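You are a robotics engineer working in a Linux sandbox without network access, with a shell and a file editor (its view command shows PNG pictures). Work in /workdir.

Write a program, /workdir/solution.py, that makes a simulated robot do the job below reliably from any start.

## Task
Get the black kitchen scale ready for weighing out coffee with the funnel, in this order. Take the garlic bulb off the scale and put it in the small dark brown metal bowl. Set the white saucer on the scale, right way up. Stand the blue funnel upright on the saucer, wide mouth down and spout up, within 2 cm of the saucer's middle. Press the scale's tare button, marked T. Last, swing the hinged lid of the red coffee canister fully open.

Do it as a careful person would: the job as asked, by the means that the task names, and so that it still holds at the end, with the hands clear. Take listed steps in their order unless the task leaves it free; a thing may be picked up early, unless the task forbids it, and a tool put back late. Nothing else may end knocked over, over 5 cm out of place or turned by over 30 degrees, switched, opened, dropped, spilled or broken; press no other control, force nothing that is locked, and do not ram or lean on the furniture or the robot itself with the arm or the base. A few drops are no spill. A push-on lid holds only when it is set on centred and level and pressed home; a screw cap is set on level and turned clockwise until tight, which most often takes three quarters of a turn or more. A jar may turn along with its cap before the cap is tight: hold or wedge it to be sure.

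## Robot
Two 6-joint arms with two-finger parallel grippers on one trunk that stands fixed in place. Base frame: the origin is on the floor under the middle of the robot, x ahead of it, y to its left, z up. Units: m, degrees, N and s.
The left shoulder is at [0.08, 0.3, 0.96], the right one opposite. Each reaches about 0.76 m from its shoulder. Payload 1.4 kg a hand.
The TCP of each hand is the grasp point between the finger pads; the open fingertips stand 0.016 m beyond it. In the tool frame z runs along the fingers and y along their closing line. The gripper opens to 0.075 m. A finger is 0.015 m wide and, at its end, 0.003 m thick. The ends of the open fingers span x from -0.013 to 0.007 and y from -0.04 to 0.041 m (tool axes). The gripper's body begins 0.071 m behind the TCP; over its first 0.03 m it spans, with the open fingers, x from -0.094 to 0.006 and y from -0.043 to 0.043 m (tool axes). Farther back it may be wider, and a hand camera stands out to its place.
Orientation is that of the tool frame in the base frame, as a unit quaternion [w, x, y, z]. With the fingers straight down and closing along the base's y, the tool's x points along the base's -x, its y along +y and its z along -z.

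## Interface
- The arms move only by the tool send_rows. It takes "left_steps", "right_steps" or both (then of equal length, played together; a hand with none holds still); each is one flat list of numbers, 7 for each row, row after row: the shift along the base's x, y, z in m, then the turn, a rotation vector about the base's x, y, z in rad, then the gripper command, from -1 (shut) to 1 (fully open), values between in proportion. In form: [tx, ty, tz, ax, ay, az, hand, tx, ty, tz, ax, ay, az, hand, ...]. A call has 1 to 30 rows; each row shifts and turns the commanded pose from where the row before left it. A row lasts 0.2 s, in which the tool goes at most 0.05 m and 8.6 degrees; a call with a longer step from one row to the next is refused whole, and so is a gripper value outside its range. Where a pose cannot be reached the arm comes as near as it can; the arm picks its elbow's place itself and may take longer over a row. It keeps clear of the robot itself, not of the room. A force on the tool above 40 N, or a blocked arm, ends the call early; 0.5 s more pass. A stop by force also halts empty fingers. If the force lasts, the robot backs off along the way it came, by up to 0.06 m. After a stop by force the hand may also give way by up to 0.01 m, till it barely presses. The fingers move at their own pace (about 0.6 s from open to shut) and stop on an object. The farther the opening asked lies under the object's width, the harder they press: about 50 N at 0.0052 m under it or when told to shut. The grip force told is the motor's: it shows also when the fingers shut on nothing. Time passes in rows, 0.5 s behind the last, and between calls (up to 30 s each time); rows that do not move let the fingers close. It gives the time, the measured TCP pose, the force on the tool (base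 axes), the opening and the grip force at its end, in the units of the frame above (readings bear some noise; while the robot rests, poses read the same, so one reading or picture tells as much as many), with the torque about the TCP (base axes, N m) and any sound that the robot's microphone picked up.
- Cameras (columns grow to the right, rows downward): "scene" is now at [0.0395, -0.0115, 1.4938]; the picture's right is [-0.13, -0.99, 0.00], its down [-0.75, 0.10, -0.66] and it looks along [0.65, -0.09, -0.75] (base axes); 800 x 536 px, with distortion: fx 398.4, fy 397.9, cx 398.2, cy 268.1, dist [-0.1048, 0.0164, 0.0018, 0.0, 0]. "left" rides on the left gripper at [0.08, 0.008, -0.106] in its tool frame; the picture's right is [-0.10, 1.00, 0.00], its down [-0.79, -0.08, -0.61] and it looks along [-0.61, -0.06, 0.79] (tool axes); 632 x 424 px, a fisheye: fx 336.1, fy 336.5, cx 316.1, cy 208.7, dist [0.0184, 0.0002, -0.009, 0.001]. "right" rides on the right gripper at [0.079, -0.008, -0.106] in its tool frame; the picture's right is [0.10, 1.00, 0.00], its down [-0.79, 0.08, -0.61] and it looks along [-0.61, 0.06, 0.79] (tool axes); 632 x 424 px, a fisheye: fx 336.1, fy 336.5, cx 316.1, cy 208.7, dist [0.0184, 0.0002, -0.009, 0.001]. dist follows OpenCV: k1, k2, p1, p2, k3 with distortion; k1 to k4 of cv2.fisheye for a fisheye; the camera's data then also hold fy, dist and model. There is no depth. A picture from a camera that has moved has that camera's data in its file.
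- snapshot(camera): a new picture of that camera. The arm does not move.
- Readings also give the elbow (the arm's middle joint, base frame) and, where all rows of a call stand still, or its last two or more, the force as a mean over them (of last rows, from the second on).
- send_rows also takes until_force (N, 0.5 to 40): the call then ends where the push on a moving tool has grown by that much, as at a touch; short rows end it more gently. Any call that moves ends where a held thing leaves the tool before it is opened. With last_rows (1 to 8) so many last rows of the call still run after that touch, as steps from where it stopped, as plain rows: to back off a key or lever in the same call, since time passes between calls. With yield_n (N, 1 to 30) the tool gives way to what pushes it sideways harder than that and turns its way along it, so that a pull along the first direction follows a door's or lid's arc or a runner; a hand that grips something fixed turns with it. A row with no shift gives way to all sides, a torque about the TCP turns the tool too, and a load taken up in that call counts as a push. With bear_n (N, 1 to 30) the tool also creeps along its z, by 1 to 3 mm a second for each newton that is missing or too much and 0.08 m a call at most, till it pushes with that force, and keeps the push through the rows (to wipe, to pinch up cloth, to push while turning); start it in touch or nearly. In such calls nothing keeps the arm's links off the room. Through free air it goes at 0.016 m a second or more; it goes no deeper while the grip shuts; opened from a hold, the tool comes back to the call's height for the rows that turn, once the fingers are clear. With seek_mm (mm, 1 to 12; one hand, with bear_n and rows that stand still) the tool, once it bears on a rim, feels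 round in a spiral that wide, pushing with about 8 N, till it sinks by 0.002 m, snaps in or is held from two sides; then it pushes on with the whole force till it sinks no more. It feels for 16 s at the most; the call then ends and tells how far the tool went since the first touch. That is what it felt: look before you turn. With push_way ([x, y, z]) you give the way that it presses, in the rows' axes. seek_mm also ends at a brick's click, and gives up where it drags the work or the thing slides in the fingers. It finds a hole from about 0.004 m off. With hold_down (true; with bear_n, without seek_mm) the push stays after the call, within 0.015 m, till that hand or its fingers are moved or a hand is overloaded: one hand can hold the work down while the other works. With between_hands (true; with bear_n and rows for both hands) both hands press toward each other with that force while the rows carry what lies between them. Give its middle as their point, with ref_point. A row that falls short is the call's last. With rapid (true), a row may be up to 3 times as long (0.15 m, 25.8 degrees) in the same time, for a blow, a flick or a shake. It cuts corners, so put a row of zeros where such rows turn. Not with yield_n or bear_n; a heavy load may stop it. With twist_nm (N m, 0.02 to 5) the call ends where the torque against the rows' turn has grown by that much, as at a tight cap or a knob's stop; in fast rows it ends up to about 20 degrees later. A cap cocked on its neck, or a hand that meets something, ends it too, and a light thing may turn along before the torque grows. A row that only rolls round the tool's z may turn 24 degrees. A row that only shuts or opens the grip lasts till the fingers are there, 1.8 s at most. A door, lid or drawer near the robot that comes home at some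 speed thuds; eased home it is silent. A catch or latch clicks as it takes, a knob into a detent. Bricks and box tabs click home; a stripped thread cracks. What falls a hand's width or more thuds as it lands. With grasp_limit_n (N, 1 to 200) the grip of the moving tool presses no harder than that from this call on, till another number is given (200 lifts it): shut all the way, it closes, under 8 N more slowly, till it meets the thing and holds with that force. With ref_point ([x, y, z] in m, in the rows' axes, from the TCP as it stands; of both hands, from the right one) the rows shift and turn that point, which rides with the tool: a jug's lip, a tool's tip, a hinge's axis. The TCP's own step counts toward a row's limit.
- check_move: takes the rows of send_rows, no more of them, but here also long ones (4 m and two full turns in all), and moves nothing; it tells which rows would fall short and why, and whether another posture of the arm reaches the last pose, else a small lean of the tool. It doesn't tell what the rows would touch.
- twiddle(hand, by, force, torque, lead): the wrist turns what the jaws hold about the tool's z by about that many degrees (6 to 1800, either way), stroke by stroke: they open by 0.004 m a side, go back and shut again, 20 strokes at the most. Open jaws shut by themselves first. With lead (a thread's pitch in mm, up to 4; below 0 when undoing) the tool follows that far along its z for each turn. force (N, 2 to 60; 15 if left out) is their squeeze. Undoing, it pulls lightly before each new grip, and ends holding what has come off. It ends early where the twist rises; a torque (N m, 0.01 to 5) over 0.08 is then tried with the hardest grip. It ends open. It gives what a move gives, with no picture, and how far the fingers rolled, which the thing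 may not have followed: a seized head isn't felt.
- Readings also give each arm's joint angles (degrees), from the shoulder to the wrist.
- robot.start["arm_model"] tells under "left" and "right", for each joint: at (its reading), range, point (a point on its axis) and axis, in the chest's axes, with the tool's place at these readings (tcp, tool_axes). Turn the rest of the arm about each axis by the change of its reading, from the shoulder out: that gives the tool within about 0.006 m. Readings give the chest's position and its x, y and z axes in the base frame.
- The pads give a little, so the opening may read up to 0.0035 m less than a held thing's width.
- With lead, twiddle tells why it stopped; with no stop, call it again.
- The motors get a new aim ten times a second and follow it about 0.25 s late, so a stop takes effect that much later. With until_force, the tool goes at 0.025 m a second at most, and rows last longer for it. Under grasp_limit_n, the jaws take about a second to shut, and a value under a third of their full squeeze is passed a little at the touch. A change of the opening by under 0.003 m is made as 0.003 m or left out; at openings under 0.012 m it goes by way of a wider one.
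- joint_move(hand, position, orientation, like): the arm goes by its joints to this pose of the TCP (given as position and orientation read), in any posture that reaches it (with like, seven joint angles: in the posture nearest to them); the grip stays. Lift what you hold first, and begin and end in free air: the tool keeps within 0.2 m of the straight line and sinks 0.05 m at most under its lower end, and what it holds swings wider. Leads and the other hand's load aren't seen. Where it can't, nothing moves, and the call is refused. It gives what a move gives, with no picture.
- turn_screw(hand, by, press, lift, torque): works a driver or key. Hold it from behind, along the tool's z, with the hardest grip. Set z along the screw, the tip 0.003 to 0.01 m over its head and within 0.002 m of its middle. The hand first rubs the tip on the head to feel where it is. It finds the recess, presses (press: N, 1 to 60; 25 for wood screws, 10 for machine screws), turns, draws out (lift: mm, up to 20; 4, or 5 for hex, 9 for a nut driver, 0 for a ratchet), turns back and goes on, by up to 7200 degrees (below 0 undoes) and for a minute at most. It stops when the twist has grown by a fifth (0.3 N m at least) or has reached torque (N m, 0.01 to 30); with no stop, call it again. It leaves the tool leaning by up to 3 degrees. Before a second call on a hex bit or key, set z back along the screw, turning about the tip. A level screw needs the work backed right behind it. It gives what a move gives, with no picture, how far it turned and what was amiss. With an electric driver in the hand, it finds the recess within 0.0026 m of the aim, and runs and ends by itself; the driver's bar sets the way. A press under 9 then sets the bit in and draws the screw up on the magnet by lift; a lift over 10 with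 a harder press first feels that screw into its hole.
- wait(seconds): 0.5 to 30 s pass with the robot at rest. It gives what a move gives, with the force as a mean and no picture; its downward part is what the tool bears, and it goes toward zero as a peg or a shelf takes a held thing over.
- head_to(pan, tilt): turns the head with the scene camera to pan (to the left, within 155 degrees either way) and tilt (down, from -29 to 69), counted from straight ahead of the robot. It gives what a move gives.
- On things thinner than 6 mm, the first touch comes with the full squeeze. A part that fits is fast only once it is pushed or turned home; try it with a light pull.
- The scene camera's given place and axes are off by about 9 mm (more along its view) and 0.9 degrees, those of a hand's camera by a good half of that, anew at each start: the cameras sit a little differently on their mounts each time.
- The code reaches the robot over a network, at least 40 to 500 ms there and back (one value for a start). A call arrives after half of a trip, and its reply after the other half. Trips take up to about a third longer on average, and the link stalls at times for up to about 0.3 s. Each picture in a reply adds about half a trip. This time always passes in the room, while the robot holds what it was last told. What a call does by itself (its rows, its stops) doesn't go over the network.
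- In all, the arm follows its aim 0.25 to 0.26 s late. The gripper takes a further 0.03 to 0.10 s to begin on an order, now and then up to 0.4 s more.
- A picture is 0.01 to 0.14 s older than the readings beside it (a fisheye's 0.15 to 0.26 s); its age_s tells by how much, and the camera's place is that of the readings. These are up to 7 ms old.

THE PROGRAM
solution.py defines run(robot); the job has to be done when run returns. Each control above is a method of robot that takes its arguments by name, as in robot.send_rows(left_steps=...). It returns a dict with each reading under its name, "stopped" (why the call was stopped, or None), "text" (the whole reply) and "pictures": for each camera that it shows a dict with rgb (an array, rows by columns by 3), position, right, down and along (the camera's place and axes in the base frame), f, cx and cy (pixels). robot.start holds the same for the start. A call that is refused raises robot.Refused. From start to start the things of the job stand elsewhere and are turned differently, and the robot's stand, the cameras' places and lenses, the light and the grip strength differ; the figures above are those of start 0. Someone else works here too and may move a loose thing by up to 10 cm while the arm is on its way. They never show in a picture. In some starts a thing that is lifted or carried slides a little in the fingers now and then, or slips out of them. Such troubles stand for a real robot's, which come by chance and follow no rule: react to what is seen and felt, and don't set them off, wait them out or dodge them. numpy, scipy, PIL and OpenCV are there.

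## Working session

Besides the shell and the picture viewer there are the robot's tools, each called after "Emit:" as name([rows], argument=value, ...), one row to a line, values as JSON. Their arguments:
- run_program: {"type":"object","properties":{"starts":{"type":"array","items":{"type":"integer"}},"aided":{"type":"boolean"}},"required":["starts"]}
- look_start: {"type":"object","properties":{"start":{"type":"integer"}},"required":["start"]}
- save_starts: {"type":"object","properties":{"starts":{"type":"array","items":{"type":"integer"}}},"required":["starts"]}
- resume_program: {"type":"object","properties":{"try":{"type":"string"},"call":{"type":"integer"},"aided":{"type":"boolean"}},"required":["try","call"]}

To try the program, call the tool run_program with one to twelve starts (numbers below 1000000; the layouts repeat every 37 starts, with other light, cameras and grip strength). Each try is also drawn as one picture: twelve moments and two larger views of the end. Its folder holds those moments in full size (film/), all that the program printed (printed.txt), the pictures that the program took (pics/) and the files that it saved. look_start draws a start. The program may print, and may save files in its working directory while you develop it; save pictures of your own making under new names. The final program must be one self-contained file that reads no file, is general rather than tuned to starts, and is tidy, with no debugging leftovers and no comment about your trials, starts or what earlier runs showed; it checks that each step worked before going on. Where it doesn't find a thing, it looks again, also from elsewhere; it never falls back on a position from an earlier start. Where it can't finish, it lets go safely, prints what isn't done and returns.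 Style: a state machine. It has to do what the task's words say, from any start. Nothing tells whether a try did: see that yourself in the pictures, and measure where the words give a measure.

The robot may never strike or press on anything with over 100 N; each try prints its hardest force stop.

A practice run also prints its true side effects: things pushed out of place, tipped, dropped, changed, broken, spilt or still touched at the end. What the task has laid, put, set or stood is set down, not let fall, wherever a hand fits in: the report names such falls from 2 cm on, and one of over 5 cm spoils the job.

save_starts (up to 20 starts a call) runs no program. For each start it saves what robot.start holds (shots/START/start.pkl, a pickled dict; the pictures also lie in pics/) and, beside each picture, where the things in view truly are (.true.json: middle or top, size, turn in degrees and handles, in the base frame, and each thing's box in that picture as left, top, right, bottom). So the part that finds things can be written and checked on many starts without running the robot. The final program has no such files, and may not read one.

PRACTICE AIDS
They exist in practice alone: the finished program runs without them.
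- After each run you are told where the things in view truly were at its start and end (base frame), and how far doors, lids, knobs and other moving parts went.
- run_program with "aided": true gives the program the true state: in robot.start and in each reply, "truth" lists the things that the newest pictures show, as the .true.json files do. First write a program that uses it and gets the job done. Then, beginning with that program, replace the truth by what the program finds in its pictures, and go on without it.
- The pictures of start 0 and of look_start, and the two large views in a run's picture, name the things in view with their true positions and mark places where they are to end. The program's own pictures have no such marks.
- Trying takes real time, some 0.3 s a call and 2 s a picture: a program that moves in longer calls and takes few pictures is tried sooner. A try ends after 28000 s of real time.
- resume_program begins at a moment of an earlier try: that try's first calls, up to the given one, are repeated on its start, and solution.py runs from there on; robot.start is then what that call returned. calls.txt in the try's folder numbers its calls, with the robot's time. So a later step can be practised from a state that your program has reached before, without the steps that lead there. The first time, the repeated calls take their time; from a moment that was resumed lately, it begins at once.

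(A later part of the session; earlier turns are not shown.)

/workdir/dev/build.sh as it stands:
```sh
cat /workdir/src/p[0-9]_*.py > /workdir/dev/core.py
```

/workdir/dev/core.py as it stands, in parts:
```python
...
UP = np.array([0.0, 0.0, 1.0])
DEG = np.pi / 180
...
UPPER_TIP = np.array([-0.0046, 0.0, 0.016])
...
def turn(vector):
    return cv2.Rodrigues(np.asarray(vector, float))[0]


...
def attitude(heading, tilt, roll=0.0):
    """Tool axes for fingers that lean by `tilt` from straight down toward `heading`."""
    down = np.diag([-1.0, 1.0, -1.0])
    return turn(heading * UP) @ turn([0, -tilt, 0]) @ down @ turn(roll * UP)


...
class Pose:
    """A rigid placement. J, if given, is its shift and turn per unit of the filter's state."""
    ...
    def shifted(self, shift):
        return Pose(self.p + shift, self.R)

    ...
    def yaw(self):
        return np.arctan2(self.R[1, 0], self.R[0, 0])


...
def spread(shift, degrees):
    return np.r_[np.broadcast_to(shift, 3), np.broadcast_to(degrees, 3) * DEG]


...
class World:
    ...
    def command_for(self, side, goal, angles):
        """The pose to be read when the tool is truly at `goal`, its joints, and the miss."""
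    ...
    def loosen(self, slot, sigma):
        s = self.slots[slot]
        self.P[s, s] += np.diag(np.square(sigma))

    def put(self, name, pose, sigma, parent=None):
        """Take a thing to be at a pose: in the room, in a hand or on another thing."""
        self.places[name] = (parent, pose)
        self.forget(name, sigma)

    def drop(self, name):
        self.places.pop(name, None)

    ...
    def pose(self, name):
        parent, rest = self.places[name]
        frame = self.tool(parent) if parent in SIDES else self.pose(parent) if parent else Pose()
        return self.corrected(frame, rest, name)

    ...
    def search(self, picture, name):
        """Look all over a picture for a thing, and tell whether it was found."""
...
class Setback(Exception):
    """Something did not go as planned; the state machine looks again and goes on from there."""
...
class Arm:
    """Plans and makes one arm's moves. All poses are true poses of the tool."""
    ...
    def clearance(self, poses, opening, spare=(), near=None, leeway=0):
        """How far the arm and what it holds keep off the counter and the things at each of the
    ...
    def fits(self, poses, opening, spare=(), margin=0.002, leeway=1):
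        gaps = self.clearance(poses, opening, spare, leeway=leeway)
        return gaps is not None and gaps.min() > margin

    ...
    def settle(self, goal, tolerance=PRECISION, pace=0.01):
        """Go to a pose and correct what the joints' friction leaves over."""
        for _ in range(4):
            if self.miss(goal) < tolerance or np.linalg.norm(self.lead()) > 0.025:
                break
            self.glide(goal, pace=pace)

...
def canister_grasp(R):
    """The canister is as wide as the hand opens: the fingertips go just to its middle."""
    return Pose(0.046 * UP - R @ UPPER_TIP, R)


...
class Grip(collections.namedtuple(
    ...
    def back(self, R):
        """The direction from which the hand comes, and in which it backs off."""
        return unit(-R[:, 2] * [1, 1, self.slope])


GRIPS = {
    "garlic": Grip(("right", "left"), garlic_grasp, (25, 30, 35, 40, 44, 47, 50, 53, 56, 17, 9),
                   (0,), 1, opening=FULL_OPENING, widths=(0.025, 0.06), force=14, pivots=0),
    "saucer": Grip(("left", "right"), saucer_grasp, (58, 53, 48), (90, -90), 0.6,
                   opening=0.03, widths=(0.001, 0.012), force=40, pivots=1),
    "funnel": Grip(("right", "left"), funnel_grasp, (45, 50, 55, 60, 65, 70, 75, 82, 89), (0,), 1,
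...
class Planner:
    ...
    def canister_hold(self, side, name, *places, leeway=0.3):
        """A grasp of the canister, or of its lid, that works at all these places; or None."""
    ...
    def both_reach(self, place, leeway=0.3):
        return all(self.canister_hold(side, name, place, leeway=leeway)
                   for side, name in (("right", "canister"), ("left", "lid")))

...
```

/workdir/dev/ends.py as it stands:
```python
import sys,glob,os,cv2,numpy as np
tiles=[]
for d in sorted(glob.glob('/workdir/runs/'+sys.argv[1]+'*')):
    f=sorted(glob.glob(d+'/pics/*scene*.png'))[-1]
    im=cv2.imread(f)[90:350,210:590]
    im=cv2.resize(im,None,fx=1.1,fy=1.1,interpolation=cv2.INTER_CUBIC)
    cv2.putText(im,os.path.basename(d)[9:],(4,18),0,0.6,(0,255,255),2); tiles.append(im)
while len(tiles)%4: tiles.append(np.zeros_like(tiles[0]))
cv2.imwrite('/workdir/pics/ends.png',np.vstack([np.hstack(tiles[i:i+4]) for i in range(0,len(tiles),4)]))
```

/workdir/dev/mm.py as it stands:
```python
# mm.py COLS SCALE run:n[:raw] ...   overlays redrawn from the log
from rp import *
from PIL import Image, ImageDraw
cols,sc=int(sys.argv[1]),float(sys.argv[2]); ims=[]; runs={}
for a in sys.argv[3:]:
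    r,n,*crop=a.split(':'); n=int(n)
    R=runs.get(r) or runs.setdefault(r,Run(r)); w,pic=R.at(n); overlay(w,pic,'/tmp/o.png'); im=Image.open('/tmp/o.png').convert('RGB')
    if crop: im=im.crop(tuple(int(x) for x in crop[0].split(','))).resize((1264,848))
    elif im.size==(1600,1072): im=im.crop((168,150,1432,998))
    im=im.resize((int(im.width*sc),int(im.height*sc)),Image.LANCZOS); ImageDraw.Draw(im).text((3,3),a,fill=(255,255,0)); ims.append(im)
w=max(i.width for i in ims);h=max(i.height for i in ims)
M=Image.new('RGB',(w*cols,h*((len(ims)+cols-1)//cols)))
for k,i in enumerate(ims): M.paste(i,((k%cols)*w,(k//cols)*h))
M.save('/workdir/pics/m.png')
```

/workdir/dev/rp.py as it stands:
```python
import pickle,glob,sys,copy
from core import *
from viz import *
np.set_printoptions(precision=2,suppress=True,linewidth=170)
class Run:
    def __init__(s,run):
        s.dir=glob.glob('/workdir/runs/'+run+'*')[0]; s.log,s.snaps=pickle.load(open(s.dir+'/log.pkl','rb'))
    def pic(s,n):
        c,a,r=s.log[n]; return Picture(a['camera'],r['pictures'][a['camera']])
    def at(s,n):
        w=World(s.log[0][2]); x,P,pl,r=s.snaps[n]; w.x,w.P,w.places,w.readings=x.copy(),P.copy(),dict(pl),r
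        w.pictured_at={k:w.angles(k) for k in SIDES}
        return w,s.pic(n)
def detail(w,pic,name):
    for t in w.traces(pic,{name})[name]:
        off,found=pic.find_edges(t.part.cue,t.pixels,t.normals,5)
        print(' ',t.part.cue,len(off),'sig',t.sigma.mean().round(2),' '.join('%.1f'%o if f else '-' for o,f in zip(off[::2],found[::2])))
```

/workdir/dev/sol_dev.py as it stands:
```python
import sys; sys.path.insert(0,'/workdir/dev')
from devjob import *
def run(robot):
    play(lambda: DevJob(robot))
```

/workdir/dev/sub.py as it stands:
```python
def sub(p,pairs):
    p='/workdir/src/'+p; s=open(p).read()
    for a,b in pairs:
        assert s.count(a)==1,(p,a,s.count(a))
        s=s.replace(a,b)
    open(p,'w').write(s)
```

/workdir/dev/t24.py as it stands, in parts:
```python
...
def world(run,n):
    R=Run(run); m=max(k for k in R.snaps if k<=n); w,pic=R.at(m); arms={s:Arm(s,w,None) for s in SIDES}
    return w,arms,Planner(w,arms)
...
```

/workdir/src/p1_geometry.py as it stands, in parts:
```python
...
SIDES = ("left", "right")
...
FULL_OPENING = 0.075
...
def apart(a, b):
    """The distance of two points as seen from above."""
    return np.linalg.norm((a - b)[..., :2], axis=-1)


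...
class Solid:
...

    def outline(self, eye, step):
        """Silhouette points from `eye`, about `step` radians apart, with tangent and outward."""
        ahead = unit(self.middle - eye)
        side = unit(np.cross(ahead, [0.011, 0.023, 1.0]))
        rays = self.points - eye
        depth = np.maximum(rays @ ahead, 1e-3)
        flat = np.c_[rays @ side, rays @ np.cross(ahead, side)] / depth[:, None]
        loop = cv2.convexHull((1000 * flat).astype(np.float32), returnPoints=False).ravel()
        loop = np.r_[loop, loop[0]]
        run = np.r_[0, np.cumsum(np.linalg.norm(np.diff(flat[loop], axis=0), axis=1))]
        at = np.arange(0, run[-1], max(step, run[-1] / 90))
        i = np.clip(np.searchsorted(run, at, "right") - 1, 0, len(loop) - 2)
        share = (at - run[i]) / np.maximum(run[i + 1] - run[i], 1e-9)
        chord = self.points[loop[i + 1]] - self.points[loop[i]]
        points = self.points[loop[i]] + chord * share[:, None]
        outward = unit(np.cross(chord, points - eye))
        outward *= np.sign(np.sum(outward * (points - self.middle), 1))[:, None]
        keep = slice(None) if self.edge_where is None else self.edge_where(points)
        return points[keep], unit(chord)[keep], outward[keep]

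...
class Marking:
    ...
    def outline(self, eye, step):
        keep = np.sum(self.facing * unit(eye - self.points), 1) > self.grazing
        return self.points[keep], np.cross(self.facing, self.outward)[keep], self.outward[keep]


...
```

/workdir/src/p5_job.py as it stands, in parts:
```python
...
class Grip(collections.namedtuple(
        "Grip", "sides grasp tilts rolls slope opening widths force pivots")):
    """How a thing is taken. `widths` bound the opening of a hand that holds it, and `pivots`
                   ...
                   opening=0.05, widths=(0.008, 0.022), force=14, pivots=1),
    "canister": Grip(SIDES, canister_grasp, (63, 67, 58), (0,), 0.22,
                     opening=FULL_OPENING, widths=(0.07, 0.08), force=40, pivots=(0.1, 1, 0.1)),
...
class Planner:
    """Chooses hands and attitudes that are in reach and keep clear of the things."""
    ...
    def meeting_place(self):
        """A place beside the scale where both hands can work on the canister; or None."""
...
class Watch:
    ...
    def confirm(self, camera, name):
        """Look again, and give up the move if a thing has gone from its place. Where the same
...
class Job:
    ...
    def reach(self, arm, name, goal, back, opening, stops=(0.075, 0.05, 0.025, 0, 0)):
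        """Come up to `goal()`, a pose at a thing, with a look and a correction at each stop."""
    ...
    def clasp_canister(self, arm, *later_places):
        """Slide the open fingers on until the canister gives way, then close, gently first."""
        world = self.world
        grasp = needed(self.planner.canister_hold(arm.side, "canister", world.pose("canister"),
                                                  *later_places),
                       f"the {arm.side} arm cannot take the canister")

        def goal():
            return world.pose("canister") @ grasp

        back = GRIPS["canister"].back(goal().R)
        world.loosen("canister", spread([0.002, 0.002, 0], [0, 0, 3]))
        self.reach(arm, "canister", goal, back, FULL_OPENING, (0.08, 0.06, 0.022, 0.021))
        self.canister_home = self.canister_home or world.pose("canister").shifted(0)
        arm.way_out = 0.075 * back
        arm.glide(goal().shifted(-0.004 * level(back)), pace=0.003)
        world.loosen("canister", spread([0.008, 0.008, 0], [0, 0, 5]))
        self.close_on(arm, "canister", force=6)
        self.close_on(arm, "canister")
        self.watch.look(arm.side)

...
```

```bash
cd /workdir && cmp solution.py dev/core.py && cp solution.py dev/sol_v1.py && cp dev/sol_dev.py solution.py && cat dev/t24.py | head -30 && python3 dev/ends.py 034
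```

```text
from rp import *
from devjob import desc
def world(run,n):
    R=Run(run); m=max(k for k in R.snaps if k<=n); w,pic=R.at(m); arms={s:Arm(s,w,None) for s in SIDES}
    return w,arms,Planner(w,arms)
if __name__=='__main__':
  w,arms,P=world('023_start7',333); arm=arms['left']; arm.opening=0
  def under_lid(R, angle):
    point = HINGE + turn([0, angle, 0]) @ [-0.068, 0.0, -0.006]
    return Pose(w.pose("canister")(point) - R @ FINGERTIP, R)
  for R in list(P.attitudes(arm, w.pose("lid").p, (85, 80, 75, 70), (90, -90)))[:12]:
    p=under_lid(R,18*DEG); q=p.shifted(-.09*level(R[:,2]))
    print(desc(p),arm.clearance([p,under_lid(R,110*DEG)],0,['canister']),arm.clearance([q],0))
```

Emit:
run_program(starts=[1011], aided=true)

```text
start 1011: the program ran to its end; ended at 319 s after 212 calls; force stops 0; side effects: coffee caddy was pushed out of place; picture: runs/035_start1011/film.png
truly, at the start (base frame, m): garlic middle [0.607, -0.035, 0.936], turned 151.0 degrees; copper bowl middle [0.534, -0.271, 0.93], turned -89.0 degrees; saucer middle [0.531, 0.236, 0.911], turned -61.0 degrees; kitchen scale pan top [0.648, 0.0, 0.918], turned -90.0 degrees; funnel middle [0.715, -0.206, 0.962], turned -90.0 degrees; kitchen scale tare button middle [0.544, -0.055, 0.919], slid to -0.0 (shut 0.0, open 0.002); coffee canister lid middle [0.708, 0.2, 0.989], turned to -0.0 degrees (shut 0.0, open 105.0); silicone pot grip middle [0.4, -0.542, 1.051], turned -90.0 degrees; front right gas knob middle [0.61, 0.55, 0.919], turned to 0.0 degrees (shut 0.0, open 180.0); coffee canister middle [0.71, 0.2, 0.942], turned -90.0 degrees; back right gas knob middle [0.61, 0.613, 0.919], turned to 0.0 degrees (shut 0.0, open 180.0); kitchen scale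 middle [0.63, 0.0, 0.909], turned -90.0 degrees; matches box middle [0.73, -0.34, 0.915], turned -90.0 degrees; utensil unit top drawer middle [0.694, -0.215, 0.719], slid to 0.0 (shut 0.0, open 0.43); back middle gas knob middle [0.61, 0.675, 0.919], turned to 0.0 degrees (shut 0.0, open 180.0); printed tea towel middle [0.4, -0.732, 0.968], its own corners [[0.39, -0.674, 0.824], [0.395, -0.783, 0.823], [0.403, -0.786, 0.862], [0.409, -0.675, 0.859]], 6% lying open
truly, at the end (base frame, m): garlic middle [0.527, -0.266, 0.924], turned 129.0 degrees; copper bowl middle [0.534, -0.271, 0.93], turned -88.0 degrees; saucer middle [0.647, -0.003, 0.929], turned -69.0 degrees; funnel middle [0.651, -0.012, 1.001], turned -63.0 degrees; kitchen scale tare button middle [0.544, -0.055, 0.919], slid to -0.0 (shut 0.0, open 0.002); coffee canister lid middle [0.76, 0.212, 0.989], turned to -0.0 degrees (shut 0.0, open 105.0); silicone pot grip middle [0.4, -0.542, 1.051], turned -90.0 degrees; silicone pot grip middle [0.4, -0.626, 1.051], turned -90.0 degrees; oven function knob middle [0.441, -0.577, 1.18], turned to 0.0 degrees (shut 0.0, open 120.0)
truly, parts that move: kitchen scale tare button slides from 0 (shut) to 2 (open) mm: -0 at the start, -0 to 2 on the way, -0 at the end; coffee canister lid turns from 0 (shut) to 105 (open) degrees: -0 at the start, -0 to -0 on the way, -0 at the end; front right gas knob turns from 0 (shut) to 180 (open) degrees: 0 at the start, 0 to 0 on the way, 0 at the end; back right gas knob turns from 0 (shut) to 180 (open) degrees: 0 at the start, 0 to 0 on the way, 0 at the end; utensil unit top drawer slides from 0 (shut) to 430 (open) mm: 0 at the start, 0 to 0 on the way, 0 at the end; back middle gas knob turns from 0 (shut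) to 180 (open) degrees: 0 at the start, 0 to 0 on the way, 0 at the end; oven function knob turns from 0 (shut) to 120 (open) degrees: 0 at the start, 0 to 0 on the way, 0 at the end; kettle whistle turns from 0 (shut) to 70 (open) degrees: -0 at the start, -0 to -0 on the way, -0 at the end
```

View /workdir/pics/ends.png

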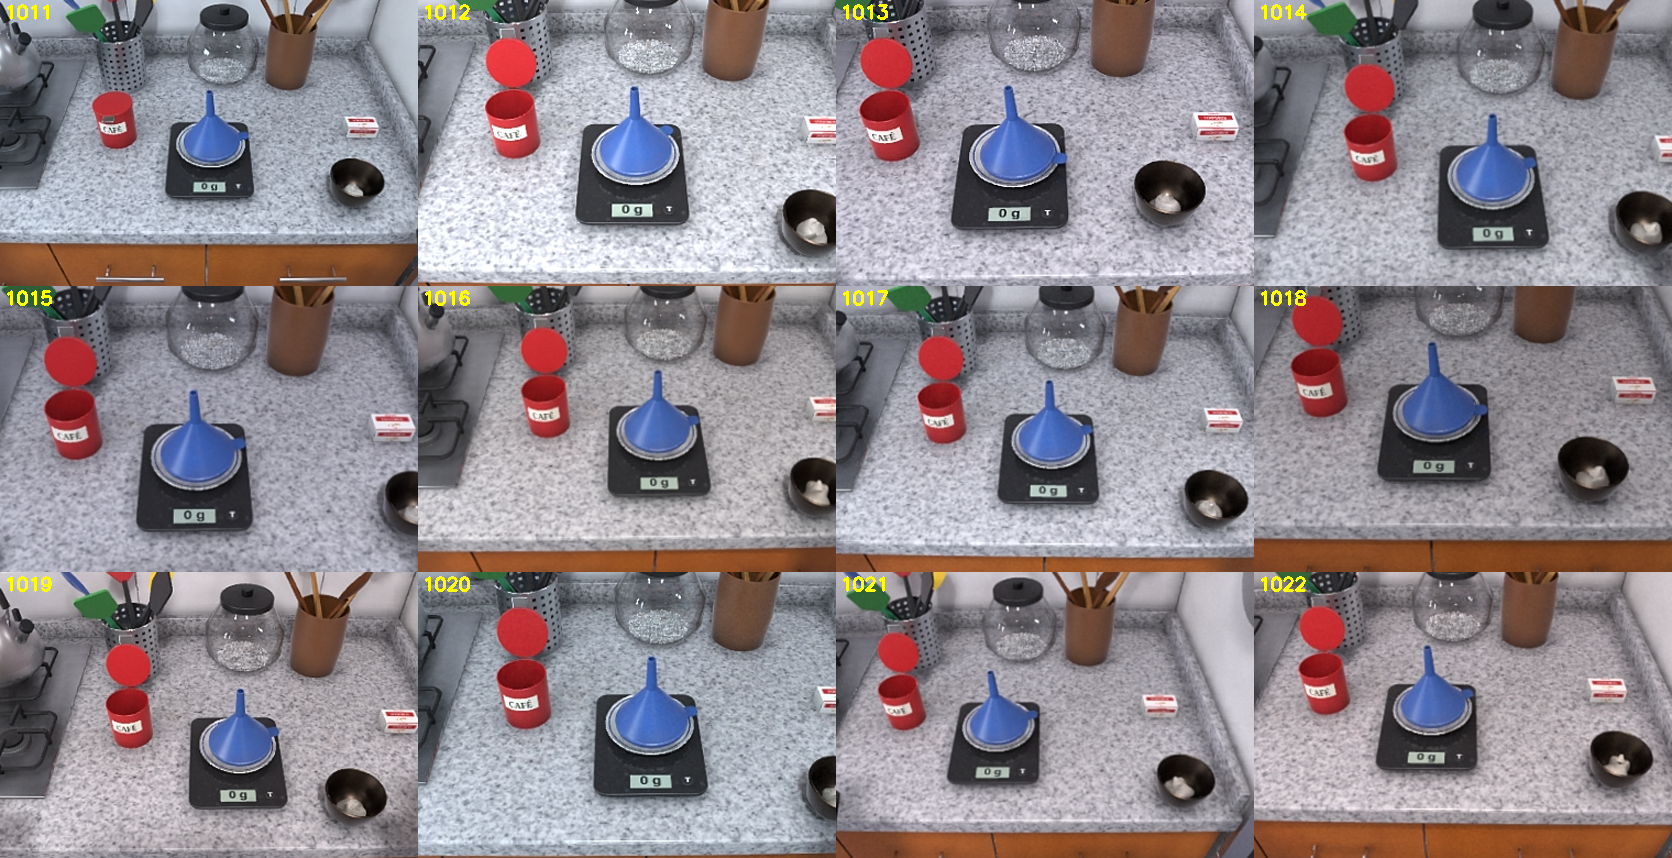

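```bash
cd /workdir && grep -n -A48 -m1 "== the lid's catch undone" runs/035_start1011/debug.txt | cut -c1-170; echo; for d in 032_start12 032_start34; do grep -A12 -m1 "== the lid's catch undone" runs/$d/debug.txt | cut -c1-150 | grep -v look; done
```

```text
134:== the lid's catch undone gib True zero True
135-Setback: there is no place where both hands reach the canister.
136- #166 look scene  can+ sca+ sau+(1 -0 -1) fun+(2 -3 4)L3/3 bow+(-1 -2 1) lid+0/-0 
137-== the lid's catch undone gib True zero True
138-Setback: there is no place where both hands reach the canister.
139- #170 look scene  can+ sca+ sau+(1 -0 -1) fun+(2 -3 4)L3/3 bow+(-1 -2 1) lid+0/-0 
140-== the lid's catch undone gib True zero True
141-Setback: there is no place where both hands reach the canister.
142- #174 look scene  can+ sca+ sau+(1 -0 -1) fun+(2 -3 4)L3/3 bow+(-1 -2 1) lid+0/-0 
143-== the lid's catch undone gib True zero True
144-Setback: there is no place where both hands reach the canister.
145- #178 look scene  can+ sca+ sau+(0 -0 -1) fun+(2 -3 4)L3/3 bow+(-1 -2 1) lid+0/-0 
146-== the lid's catch undone gib True zero True
147-Setback: there is no place where both hands reach the canister.
148- #182 look scene  can+ sca+ sau+(0 -0 -1) fun+(2 -3 4)L3/3 bow+(-1 -2 1) lid+0/-0 
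149-== the lid's catch undone gib True zero True
150-Setback: there is no place where both hands reach the canister.
151- #186 look scene  can+ sca+ sau+(0 -0 -1) fun+(2 -3 4)L3/3 bow+(-1 -2 1) lid+0/-0 
152-== the lid's catch undone gib True zero True
153- #187 look left  can+ sca+ sau+(0 -0 -1) fun+(2 -3 4)L3/3 bow+(-1 -2 1) lid+0/-0 
154- #188 t278 l -> (629 163 961) h23 t58 r0 via1 err [-3.  1.  2.] 0.9deg lead [ 3. -1. -2.] w74.8
155- #190 look left  can+(1 1 -0)y-1/0 fun+(2 -3 4)L3/3 lid+0/-0 
156- #191 t282 l -> (647 170 958) h22 t58 r0  err [ 0. -2.  1.] 0.7deg lead [ 2.  1. -4.] w74.8
157- #193 look left  can+(1 1 -0)y-1/0 fun+(2 -2 4)L3/3 lid+0/-0 
158- #194 t285 l -> (681 184 953) h21 t58 r0  err [ 0. -0.  1.] 0.7deg lead [ 2.  1. -5.] w74.8
159- #196 look left  canX(-13 -2 -0)y-1/-9 lidX0/-0 
160- #197 t289 l -> (691 188 953) h20 t58 r0  err [ 1. -0. -1.] 0.5deg lead [ 1.  1. -4.] w74.8
161- #198 t292 l -> (714 198 950) h20 t58 r0  err [-3. -2. -7.] 1.3deg lead [4. 3. 3.] w74.8
162- #199 grip 0.0005 0.0 0.0751 0.1
163-Setback: the left hand has missed the canister.
164- #201 t301 l -> (646 167 948) h19 t57 r0  err [9. 7. 9.] 3.1deg lead [-9. -6. -9.] w0.5
165- #202 t305 l -> (230 300 1050) h0 t22 r0 via1 err [ 2. -1. -3.] 0.4deg lead [-2.  1.  3.] w0.5
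166- #203 grip 0.0751 0.1 0.0751 0.1
167- #206 look scene  can+ sca+ sau+(0 -0 -1) fun+(2 -2 4)L3/3 bow+(-1 -2 1) lid+0/-0 
168-== the lid's catch undone gib True zero True
169-Setback: there is no place where both hands reach the canister.
170- #210 look scene  can+ sca+ sau+(0 -0 -1) fun+(2 -2 4)L3/3 bow+(-1 -2 1) lid+0/-0 
171-Not done: the lid's catch undone; the canister back in its place; the lid fully open.
172-END 212 319.2

== the lid's catch undone gib True zero True
 #159 t239 l -> (627 166 958) h22 t63 r0 via1 err [-4.  2.  2.] 0.5deg lead [ 4. -2. -2.] w75.0
 #162 t242 l -> (646 173 956) h22 t63 r0  err [ 0. -2.  1.] 0.9deg lead [ 4. -0. -3.] w75.0
 #165 t246 l -> (680 188 951) h22 t63 r0  err [ 1. -1.  1.] 0.8deg lead [ 3.  1. -4.] w75.0
 #166 t247 l -> (680 188 951) h22 t63 r0  err [ 1. -1.  1.] 0.3deg lead [ 1.  2. -5.] w75.0
 #167 t248 l -> (680 188 951) h22 t63 r0  err [ 2.  0. -1.] 0.4deg lead [-1.  2. -4.] w75.0
 #168 t249 l -> (680 188 951) h22 t63 r0  err [ 1.  0. -3.] 0.6deg lead [-1.  2. -1.] w75.0
 #171 t253 l -> (681 188 951) h22 t63 r0  err [-1.  1. -4.] 0.3deg lead [-1.  1.  3.] w75.0
 #172 t254 l -> (681 188 951) h22 t63 r0  err [-2.  1. -5.] 0.8deg lead [ 1. -0.  8.] w75.0
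== the lid's catch undone gib True zero True
 #155 t238 l -> (616 171 961) h24 t58 r0 via1 err [-2.  3.  4.] 0.3deg lead [ 2. -3. -4.] w74.9
 #158 t242 l -> (634 179 958) h23 t58 r0  err [-0. -2.  1.] 0.8deg lead [ 3. -1. -5.] w74.9
 #161 t246 l -> (668 194 953) h23 t58 r0  err [ 1. -1.  1.] 0.4deg lead [ 2.  1. -5.] w74.9
 #164 t251 l -> (692 204 950) h23 t58 r0  err [ 0. -2. -9.] 1.2deg lead [2. 2. 4.] w74.9
 #165 grip 0.0737 10.3 0.0749 0.1
 #166 grip 0.0737 32.7 0.0749 0.0
 #169 t260 l -> (525 171 947) h-28 t57 r-0 via1 err [-3.  4. -6.] 2.1deg lead [ 4. -2. 11.] w73.7
```

```bash
cd /workdir/dev && python3 mm.py 3 0.8 035_start1011:190 035_start1011:193 035_start1011:196 032_start34:157 032_start34:160 032_start34:163; cat > t46.py <<'E'
from t24 import *
for run,n in (('035_start1011',166),('032_start12',157),('032_start34',153)):
    w,arms,P=world(run,n); arm=arms['left']; now=w.pose('canister'); print(run,now.p*1000,now.yaw()/DEG)
    for t in (63,67,58):
        g=canister_grasp(attitude(22.5*DEG,t*DEG)); pose=now@g
        out=[]
        for p in (pose,pose.shifted(.07*GRIPS['canister'].back(pose.R))):
            x,y=(p.p-arm.chain.points[0])[:2]
            _,a,miss=w.command_for('left',p,np.array([-np.arctan2(y,x),.3,1.9,0,np.pi/2,0])); out.append(((a/DEG).round(0),round(miss,4)))
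        print(t,out,arm.clearance([pose],.075,['canister']))
R=Run('035_start1011')
for n in (190,193,196,206):
    t=R.log[n][2]['truth']; t=t['things'] if isinstance(t,dict) else t
    print(n,[(o['name'],o.get('centre'),o.get('yaw'),o.get('tilt')) for o in t if o['name']=='coffee canister'])
E
python3 t46.py
```

```text
035_start1011 [716.1 199.9 899.8] 0.8855930086736492
63 [(array([ 17.,  57.,  49.,  21., 126.,  25.]), np.float64(0.0)), (array([ 22.,  42.,  73.,  13., 130.,  29.]), np.float64(0.0))] [0.]
67 [(array([ 18.,  54.,  57.,  11., 128.,  23.]), np.float64(0.0)), (array([ 23.,  41.,  79.,   4., 132.,  26.]), np.float64(0.0))] [-0.]
58 [(array([ 17.,  86.,  12.,  75., 124.,  29.]), np.float64(0.2423)), (array([ 21.,  44.,  65.,  25., 127.,  31.]), np.float64(0.0))] None
032_start12 [715.6 202.7 899.9] 0.3333470342489506
63 [(array([ 17.,  56.,  49.,  20., 125.,  25.]), np.float64(0.0)), (array([ 22.,  41.,  74.,  13., 130.,  28.]), np.float64(0.0))] [0.]
67 [(array([ 18.,  53.,  58.,  10., 127.,  22.]), np.float64(0.0)), (array([ 23.,  40.,  80.,   4., 132.,  26.]), np.float64(0.0))] [-0.]
58 [(array([ 16.,  62.,  34.,  35., 123.,  27.]), np.float64(0.0001)), (array([ 21.,  44.,  65.,  24., 127.,  31.]), np.float64(0.0))] [0.]
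032_start34 [703.8 210.2 899.8] 1.4807176916278058
63 [(array([ 16.,  57.,  48.,  22., 123.,  21.]), np.float64(0.0)), (array([ 21.,  42.,  73.,  14., 127.,  24.]), np.float64(0.0))] [0.]
67 [(array([ 17.,  54.,  56.,  12., 125.,  18.]), np.float64(0.0)), (array([ 22.,  40.,  79.,   5., 129.,  22.]), np.float64(0.0))] [-0.]
58 [(array([ 16.,  64.,  30.,  38., 121.,  23.]), np.float64(0.0)), (array([ 21.,  44.,  64.,  26., 124.,  27.]), np.float64(0.0))] [0.]
190 [('coffee canister', [0.71, 0.2, 0.942], -90.0, 0)]
193 [('coffee canister', [0.71, 0.2, 0.942], -90.0, 0)]
196 [('coffee canister', [0.723, 0.203, 0.942], -99.0, 0)]
206 []
```

View /workdir/pics/m.png

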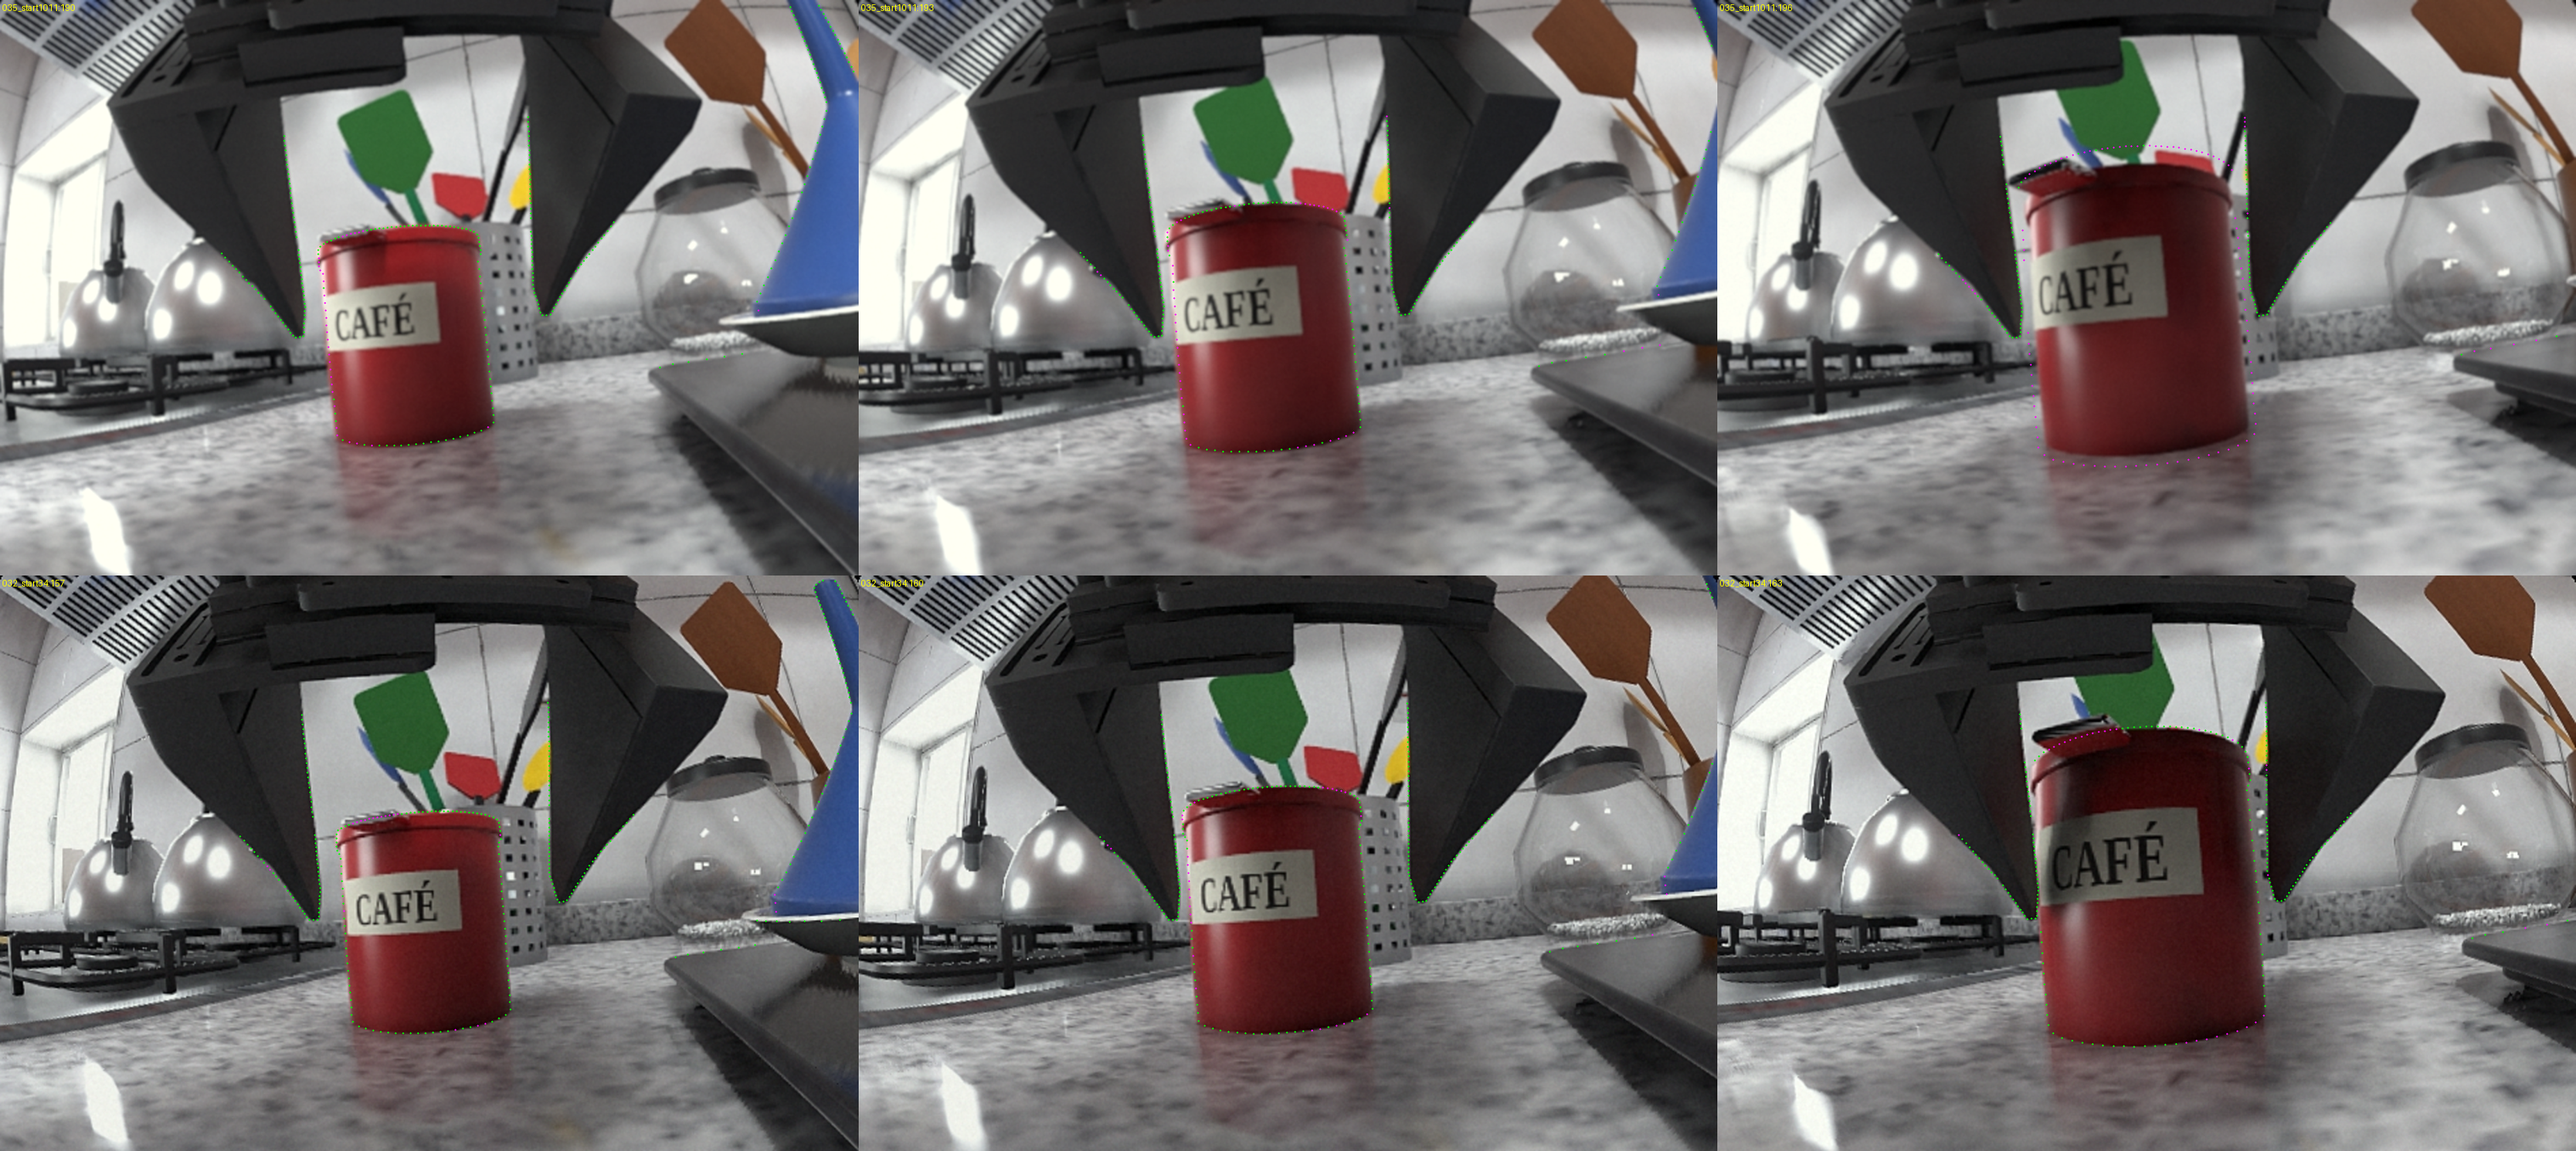

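```bash
cd /workdir/dev && cat > t46.py <<'E'
from t24 import *
import core
for run,n in (('035_start1011',166),('032_start12',157),('032_start34',153)):
    w,arms,P=world(run,n); arm=arms['left']; now=w.pose('canister'); print(run,now.p*1000,round(now.yaw()/DEG,1),'cam',w.x[w.slots['left camera']][:3]*1000)
    for h in (0.046,0.052):
      for t in (67,65,63,61,59):
        R=attitude(22.5*DEG,t*DEG); g=Pose(h*UP-R@UPPER_TIP,R); pose=now@g
        way=[pose,pose.shifted(.07*GRIPS['canister'].back(pose.R))]
        x,y=(pose.p-arm.chain.points[0])[:2]
        _,a,miss=w.command_for('left',pose,np.array([-np.arctan2(y,x),.3,1.9,0,np.pi/2,0]))
        c=arm.clearance(way,.075,['canister'])
        print('  h',h,'t',t,'elbow %.0f'%(a[2]/DEG),None if c is None else (c*1000).round(1),end=';')
      print()
    sc=w.pose('scale')
    for x in (-0.09,-0.105,-0.12):
        print('  x',x,[(yaw,P.both_reach(Pose(sc([x,.16,0]),turn(yaw*DEG*UP)),1),bool(P.canister_hold('left','canister',Pose(sc([x,.16,0]),turn(yaw*DEG*UP))))) for yaw in (-50,-60,-40)])
E
python3 t46.py; cat t19.py | head -50
```

```text
035_start1011 [716.1 199.9 899.8] 0.9 cam [-2.6 -6.6  2.5]
  h 0.046 t 67 elbow 57 [-11.6  -5.2];  h 0.046 t 65 elbow 53 [-5.8  1.2];  h 0.046 t 63 elbow 49 [0.  7.7];  h 0.046 t 61 elbow 43 [ 5.9 14.3];  h 0.046 t 59 elbow 37 [11.9 18.5];
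  h 0.052 t 67 elbow 56 [-5.6  0.8];  h 0.052 t 65 elbow 52 [0.2 7.2];  h 0.052 t 63 elbow 47 [ 6.  13.7];  h 0.052 t 61 elbow 42 [11.9 18.4];  h 0.052 t 59 elbow 35 [17.9 18.3];
  x -0.09 [(-50, True, True), (-60, True, True), (-40, False, True)]
  x -0.105 [(-50, True, True), (-60, True, True), (-40, True, True)]
  x -0.12 [(-50, True, True), (-60, True, True), (-40, True, True)]
032_start12 [715.6 202.7 899.9] 0.3 cam [-1.7  1.5  1.7]
  h 0.046 t 67 elbow 58 [-3.2  3.3];  h 0.046 t 65 elbow 54 [2.7 9.8];  h 0.046 t 63 elbow 49 [ 8.6 16.4];  h 0.046 t 61 elbow 44 [14.6 17.8];  h 0.046 t 59 elbow 38 [20.6 19. ];
  h 0.052 t 67 elbow 57 [2.8 9.3];  h 0.052 t 65 elbow 53 [ 8.7 15.8];  h 0.052 t 63 elbow 48 [14.6 17.8];  h 0.052 t 61 elbow 43 [20.6 18.4];  h 0.052 t 59 elbow 36 [26.6 17.9];
  x -0.09 [(-50, True, True), (-60, True, True), (-40, False, True)]
  x -0.105 [(-50, True, True), (-60, True, True), (-40, True, True)]
  x -0.12 [(-50, True, True), (-60, True, True), (-40, True, True)]
032_start34 [703.8 210.2 899.8] 1.5 cam [ 2.7 -4.4  2.3]
  h 0.046 t 67 elbow 56 [-7.5 -1. ];  h 0.046 t 65 elbow 52 [-1.7  5.4];  h 0.046 t 63 elbow 48 [ 4.1 11.9];  h 0.046 t 61 elbow 42 [10.  17.7];  h 0.046 t 59 elbow 35 [16.  18.8];
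  h 0.052 t 67 elbow 55 [-1.5  5. ];  h 0.052 t 65 elbow 51 [ 4.3 11.4];  h 0.052 t 63 elbow 46 [10.1 17.7];  h 0.052 t 61 elbow 40 [16.  18.7];  h 0.052 t 59 elbow 33 [22.  18.5];
  x -0.09 [(-50, True, True), (-60, True, True), (-40, False, True)]
  x -0.105 [(-50, True, True), (-60, True, True), (-40, True, True)]
  x -0.12 [(-50, True, True), (-60, True, True), (-40, True, True)]
import pickle,json,core,time,sys
from core import *
np.set_printoptions(precision=0,suppress=True,linewidth=170)
st=pickle.load(open('../shots/1/start.pkl','rb'))
w=World(st); arms={s:Arm(s,w,None) for s in SIDES}; P=Planner(w,arms)
N={'canister':'coffee canister','funnel':'funnel','scale':'kitchen scale','saucer':'saucer','bowl':'copper bowl','garlic':'garlic'}
z=np.zeros(6)
def d(R): return 'h%.0f t%.0f r%.0f'%(heading_of(R)/DEG,np.arccos(-R[2,2])/DEG,roll_of(R)/DEG)
for s in range(37):
    T={o['name']:o for o in json.load(open(f'../shots/{s}/pics/000_scene.true.json'))['things']}
    if any(n not in T for n in N.values()): print(s,'hidden'); continue
    for n in N:
        t=T[N[n]]; c=np.array(t['centre'][:2])
        if n=='funnel': c=c-0.01*np.array([np.cos(t['yaw']*DEG),np.sin(t['yaw']*DEG)])
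        w.put(n,Pose([*c,t['foot_top_z'][0]]),z)
    w.put_lid(0,0); out='%2d '%s; t0=time.time()
    for n in ('garlic','saucer','funnel'):
        for k in range(2):
            r=P.errand(n)
            if r is None: out+=' FAIL '+n; e=ERRANDS[n][0]; w.put(n,Pose(P.target(e)),z); break
            e,a,g=r
            out+=' %s:%s %s'%(n[:3],a.side[0],d(g.R)); w.put(n,Pose(P.target(e)),z)
            if e is ERRANDS[n][0]: break
    m=P.meeting_place()
    out+=' FAIL meet' if m is None else ' meet %s %.0f'%((m.p-w.pose('scale').p)[:2]*1000,m.yaw()/DEG)
    print(out,'%.1fs'%(time.time()-t0))
```

```bash
cd /workdir && cat runs/02[4-9]*/debug.txt runs/03*/debug.txt runs/03[34]*/printed.txt | grep -E "^Setback" | sed 's/stopped in row [0-9]* ([a-z]* hand)://; s/; the commanded.*//' | cut -c1-110 | sort | uniq -c | sort -rn; grep -l "canister is not where" runs/*/debug.txt; cd dev; cat > t47.py <<'E'
import glob,pickle,os,numpy as np
from core import *
# tab corner's side gap to the finger at the 22 mm stop, and how far the canister had truly moved by then
rows=[]
for d in sorted(glob.glob('/workdir/runs/02[5-9]*')+glob.glob('/workdir/runs/03[125]*')):
    if not os.path.exists(d+'/log.pkl'): continue
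    log,snaps=pickle.load(open(d+'/log.pkl','rb'))
    last=None
    for n,(c,a,r) in enumerate(log):
        if c=='snapshot' and a['camera']=='left' and r.get('truth'):
            t=r['truth']; t=t['things'] if isinstance(t,dict) else t
            o=[o for o in t if o['name']=='coffee canister']
            if o:
                cur=(n,np.array(o[0]['centre']),o[0]['yaw'])
                if last and n+2<len(log) and any(l[1].get('grasp_limit_n')==6 and 'left_steps' in l[1] for l in log[n:n+7]) and n-last[0]<8:
                    rows.append((np.linalg.norm(cur[1]-last[1])*1000,cur[2]-last[2],os.path.basename(d),n))
                last=cur
rows.sort(reverse=True); print(len(rows)); print(rows[:10])
E
python3 t47.py
```

```text
     22 Setback: the funnel cannot be set down.
     20 Setback: not found: canister.
     15 Setback: there is no place where both hands reach the canister.
     14 Setback: no arm can take the garlic.
     10 Setback: the saucer is not where it was.
     10 Setback: dropped.
      9 Setback: the right arm was stopped:  the held thing left the tool
      8 Setback: the right hand has missed the funnel.
      7 Setback: the left arm was stopped:  the held thing left the tool
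      4 Setback: the garlic is not where it was.
      4 Setback: the bowl is not where it was.
      3 Setback: the funnel is not where it was.
      2 Setback: the garlic has slipped out.
      1 Setback: the right arm was stopped:  the force on the tool passed its limit at 40 N (the readings are from aft
      1 Setback: the right arm has no free way.
      1 Setback: the left hand has missed the lid.
      1 Setback: the left hand has missed the canister.
      1 Setback: the left arm was stopped:  the force on the tool passed its limit at 40 N (the readings are from afte
      1 Setback: the left arm has no free way.
      1 Setback: the canister is not where it was.
runs/024_start29/debug.txt
137
[(np.float64(13.341664064126347), -9.0, '035_start1011', 196), (np.float64(1.0000000000000009), 0.0, '032_start11', 218), (np.float64(1.0000000000000009), -1.0, '031_start109', 227), (np.float64(0.0), 0.0, '035_start1011', 193), (np.float64(0.0), 0.0, '032_start34', 268), (np.float64(0.0), 0.0, '032_start34', 265), (np.float64(0.0), 0.0, '032_start34', 163), (np.float64(0.0), 0.0, '032_start34', 160), (np.float64(0.0), 0.0, '032_start14', 280), (np.float64(0.0), 0.0, '032_start14', 276)]
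```

```bash
cd /workdir/dev && python3 - <<'E'
from sub import sub
sub('p5_job.py',[
('''    "canister": Grip(SIDES, canister_grasp, (63, 67, 58), (0,), 0.22,''',
 '''    "canister": Grip(SIDES, canister_grasp, (63, 61, 65, 67, 60, 59, 58, 57), (0,), 0.22,'''),
('''        """Slide the open fingers on until the canister gives way, then close, gently first."""
        world = self.world
''','''        """Slide the open fingers on until the canister gives way, then close, gently first.
        The left hand comes at a slant, so that the lid's tab passes well between its fingers."""
        world, grip = self.world, GRIPS["canister"]
'''),
('''        def goal():
            return world.pose("canister") @ grasp

        back = GRIPS["canister"].back(goal().R)
        world.loosen("canister", spread([0.002, 0.002, 0], [0, 0, 3]))
        self.reach(arm, "canister", goal, back, FULL_OPENING, (0.08, 0.06, 0.022, 0.021))
        self.canister_home = self.canister_home or world.pose("canister").shifted(0)
        arm.way_out = 0.075 * back
''','''        def goal(slant=0.0):
            return world.pose("canister") @ Pose(R=turn(slant * UP)) @ grasp

        slanted = functools.partial(goal, -10 * DEG if arm.side == "left" else 0.0)
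        world.loosen("canister", spread([0.002, 0.002, 0], [0, 0, 3]))
        self.reach(arm, "canister", slanted, grip.back(slanted().R), FULL_OPENING,
                   (0.08, 0.06, 0.022))
        untouched, back = world.pose("canister").shifted(0), grip.back(goal().R)
        self.canister_home = self.canister_home or untouched
        arm.settle(goal().shifted(0.022 * back))
        self.watch.confirm(arm.side, "canister")
        if apart(world.pose("canister").p, untouched.p) > 0.008:
            raise Setback(f"the {arm.side} hand has caught on the canister")
        arm.settle(goal().shifted(0.021 * back))
        arm.way_out = 0.075 * back
'''),
])
sub('p1_geometry.py',[('''    def outline(self, eye, step):
        keep = np.sum''','''    def outline(self, eye, _step):
        keep = np.sum''')])
E
sh build.sh; cat > t48.py <<'E'
import json,collections,os,re
from t24 import *
c=collections.Counter()
for s in range(37):
    T={o['name']:o for o in json.load(open(f'../shots/{s}/pics/000_scene.true.json'))['things']}
    if 'coffee canister' in T: c[tuple(T['coffee canister']['centre'][:2])]+=1
print(sorted(c.items()))
z=np.zeros(6); res=[]
for d in sorted(glob.glob('/workdir/runs/02[5-8]*')+glob.glob('/workdir/runs/03[125]*')):
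    if not os.path.exists(d+'/log.pkl'): continue
    L=open(d+'/debug.txt').read().split('\n'); i=[k for k,l in enumerate(L) if l.startswith("== the lid's catch")]
    if not i: continue
    n=int(re.search(r'#(\d+)',L[i[0]-1]).group(1)); run=os.path.basename(d)
    w,pic=Run(run).at(n); arms={s:Arm(s,w,None) for s in SIDES}; P=Planner(w,arms)
    t=pickle.load(open(d+'/log.pkl','rb'))[0][0][2]['truth']; t=t['things'] if isinstance(t,dict) else t
    sc=np.array([o for o in t if o['name']=='kitchen scale'][0]['centre']); shift=(np.array([.63,0,0])-sc)*[1,1,0]
    for name in ('scale','canister','saucer','funnel'):
        p=w.pose(name); w.put(name,p.shifted(shift),z)
    w.drop('bowl'); now=w.pose('canister'); ok=[]
    for tilt in GRIPS['canister'].tilts:
        pose=now@canister_grasp(attitude(22.5*DEG,tilt*DEG))
        if arms['left'].fits([pose,pose.shifted(.07*GRIPS['canister'].back(pose.R))],.075,['canister'],.0059,.3): ok.append(tilt)
    res.append((len(ok),run[4:],sorted(ok),P.meeting_place() is not None))
res.sort(); print(len(res),collections.Counter(r[0] for r in res)); print(res[:8]); print([r for r in res if not r[3]])
E
time python3 t48.py
```

```text
[((0.56, 0.2), 2), ((0.61, 0.15), 2), ((0.61, 0.2), 1), ((0.66, 0.15), 6), ((0.66, 0.2), 13), ((0.66, 0.25), 7), ((0.66, 0.3), 1), ((0.71, 0.2), 2), ((0.71, 0.25), 3)]Traceback (most recent call last):
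  File "/workdir/dev/t48.py", line 14, in <module>
    w,pic=Run(run).at(n); arms={s:Arm(s,w,None) for s in SIDES}; P=Planner(w,arms)
          ~~~~~~~~~~~^^^
  File "/workdir/dev/rp.py", line 11, in at
    w=World(s.log[0][2]); x,P,pl,r=s.snaps[n]; w.x,w.P,w.places,w.readings=x.copy(),P.copy(),dict(pl),r
                                   ~~~~~~~^^^
KeyError: 176

real	0m6.120s
user	0m5.181s
sys	0m0.967s
```

```bash
cd /workdir/dev && sed -i "s/    w,pic=Run(run).at(n); arms=.*/    w,arms,P=world(run,n)/" t48.py && time python3 t48.py
```

```text
[((0.56, 0.2), 2), ((0.61, 0.15), 2), ((0.61, 0.2), 1), ((0.66, 0.15), 6), ((0.66, 0.2), 13), ((0.66, 0.25), 7), ((0.66, 0.3), 1), ((0.71, 0.2), 2), ((0.71, 0.25), 3)]
43 Counter({5: 19, 6: 19, 4: 2, 0: 1, 3: 1, 7: 1})
[(0, 'start1', [], False), (3, 'start1011', [59, 60, 61], True), (4, 'start17', [57, 58, 59, 60], True), (4, 'start30', [58, 59, 60, 61], True), (5, 'start10', [57, 58, 59, 60, 61], True), (5, 'start103', [57, 58, 59, 60, 61], True), (5, 'start109', [57, 58, 59, 60, 61], True), (5, 'start125', [57, 58, 59, 60, 61], True)]
[(0, 'start1', [], False)]
real	0m8.764s
user	0m7.513s
sys	0m1.389s
```

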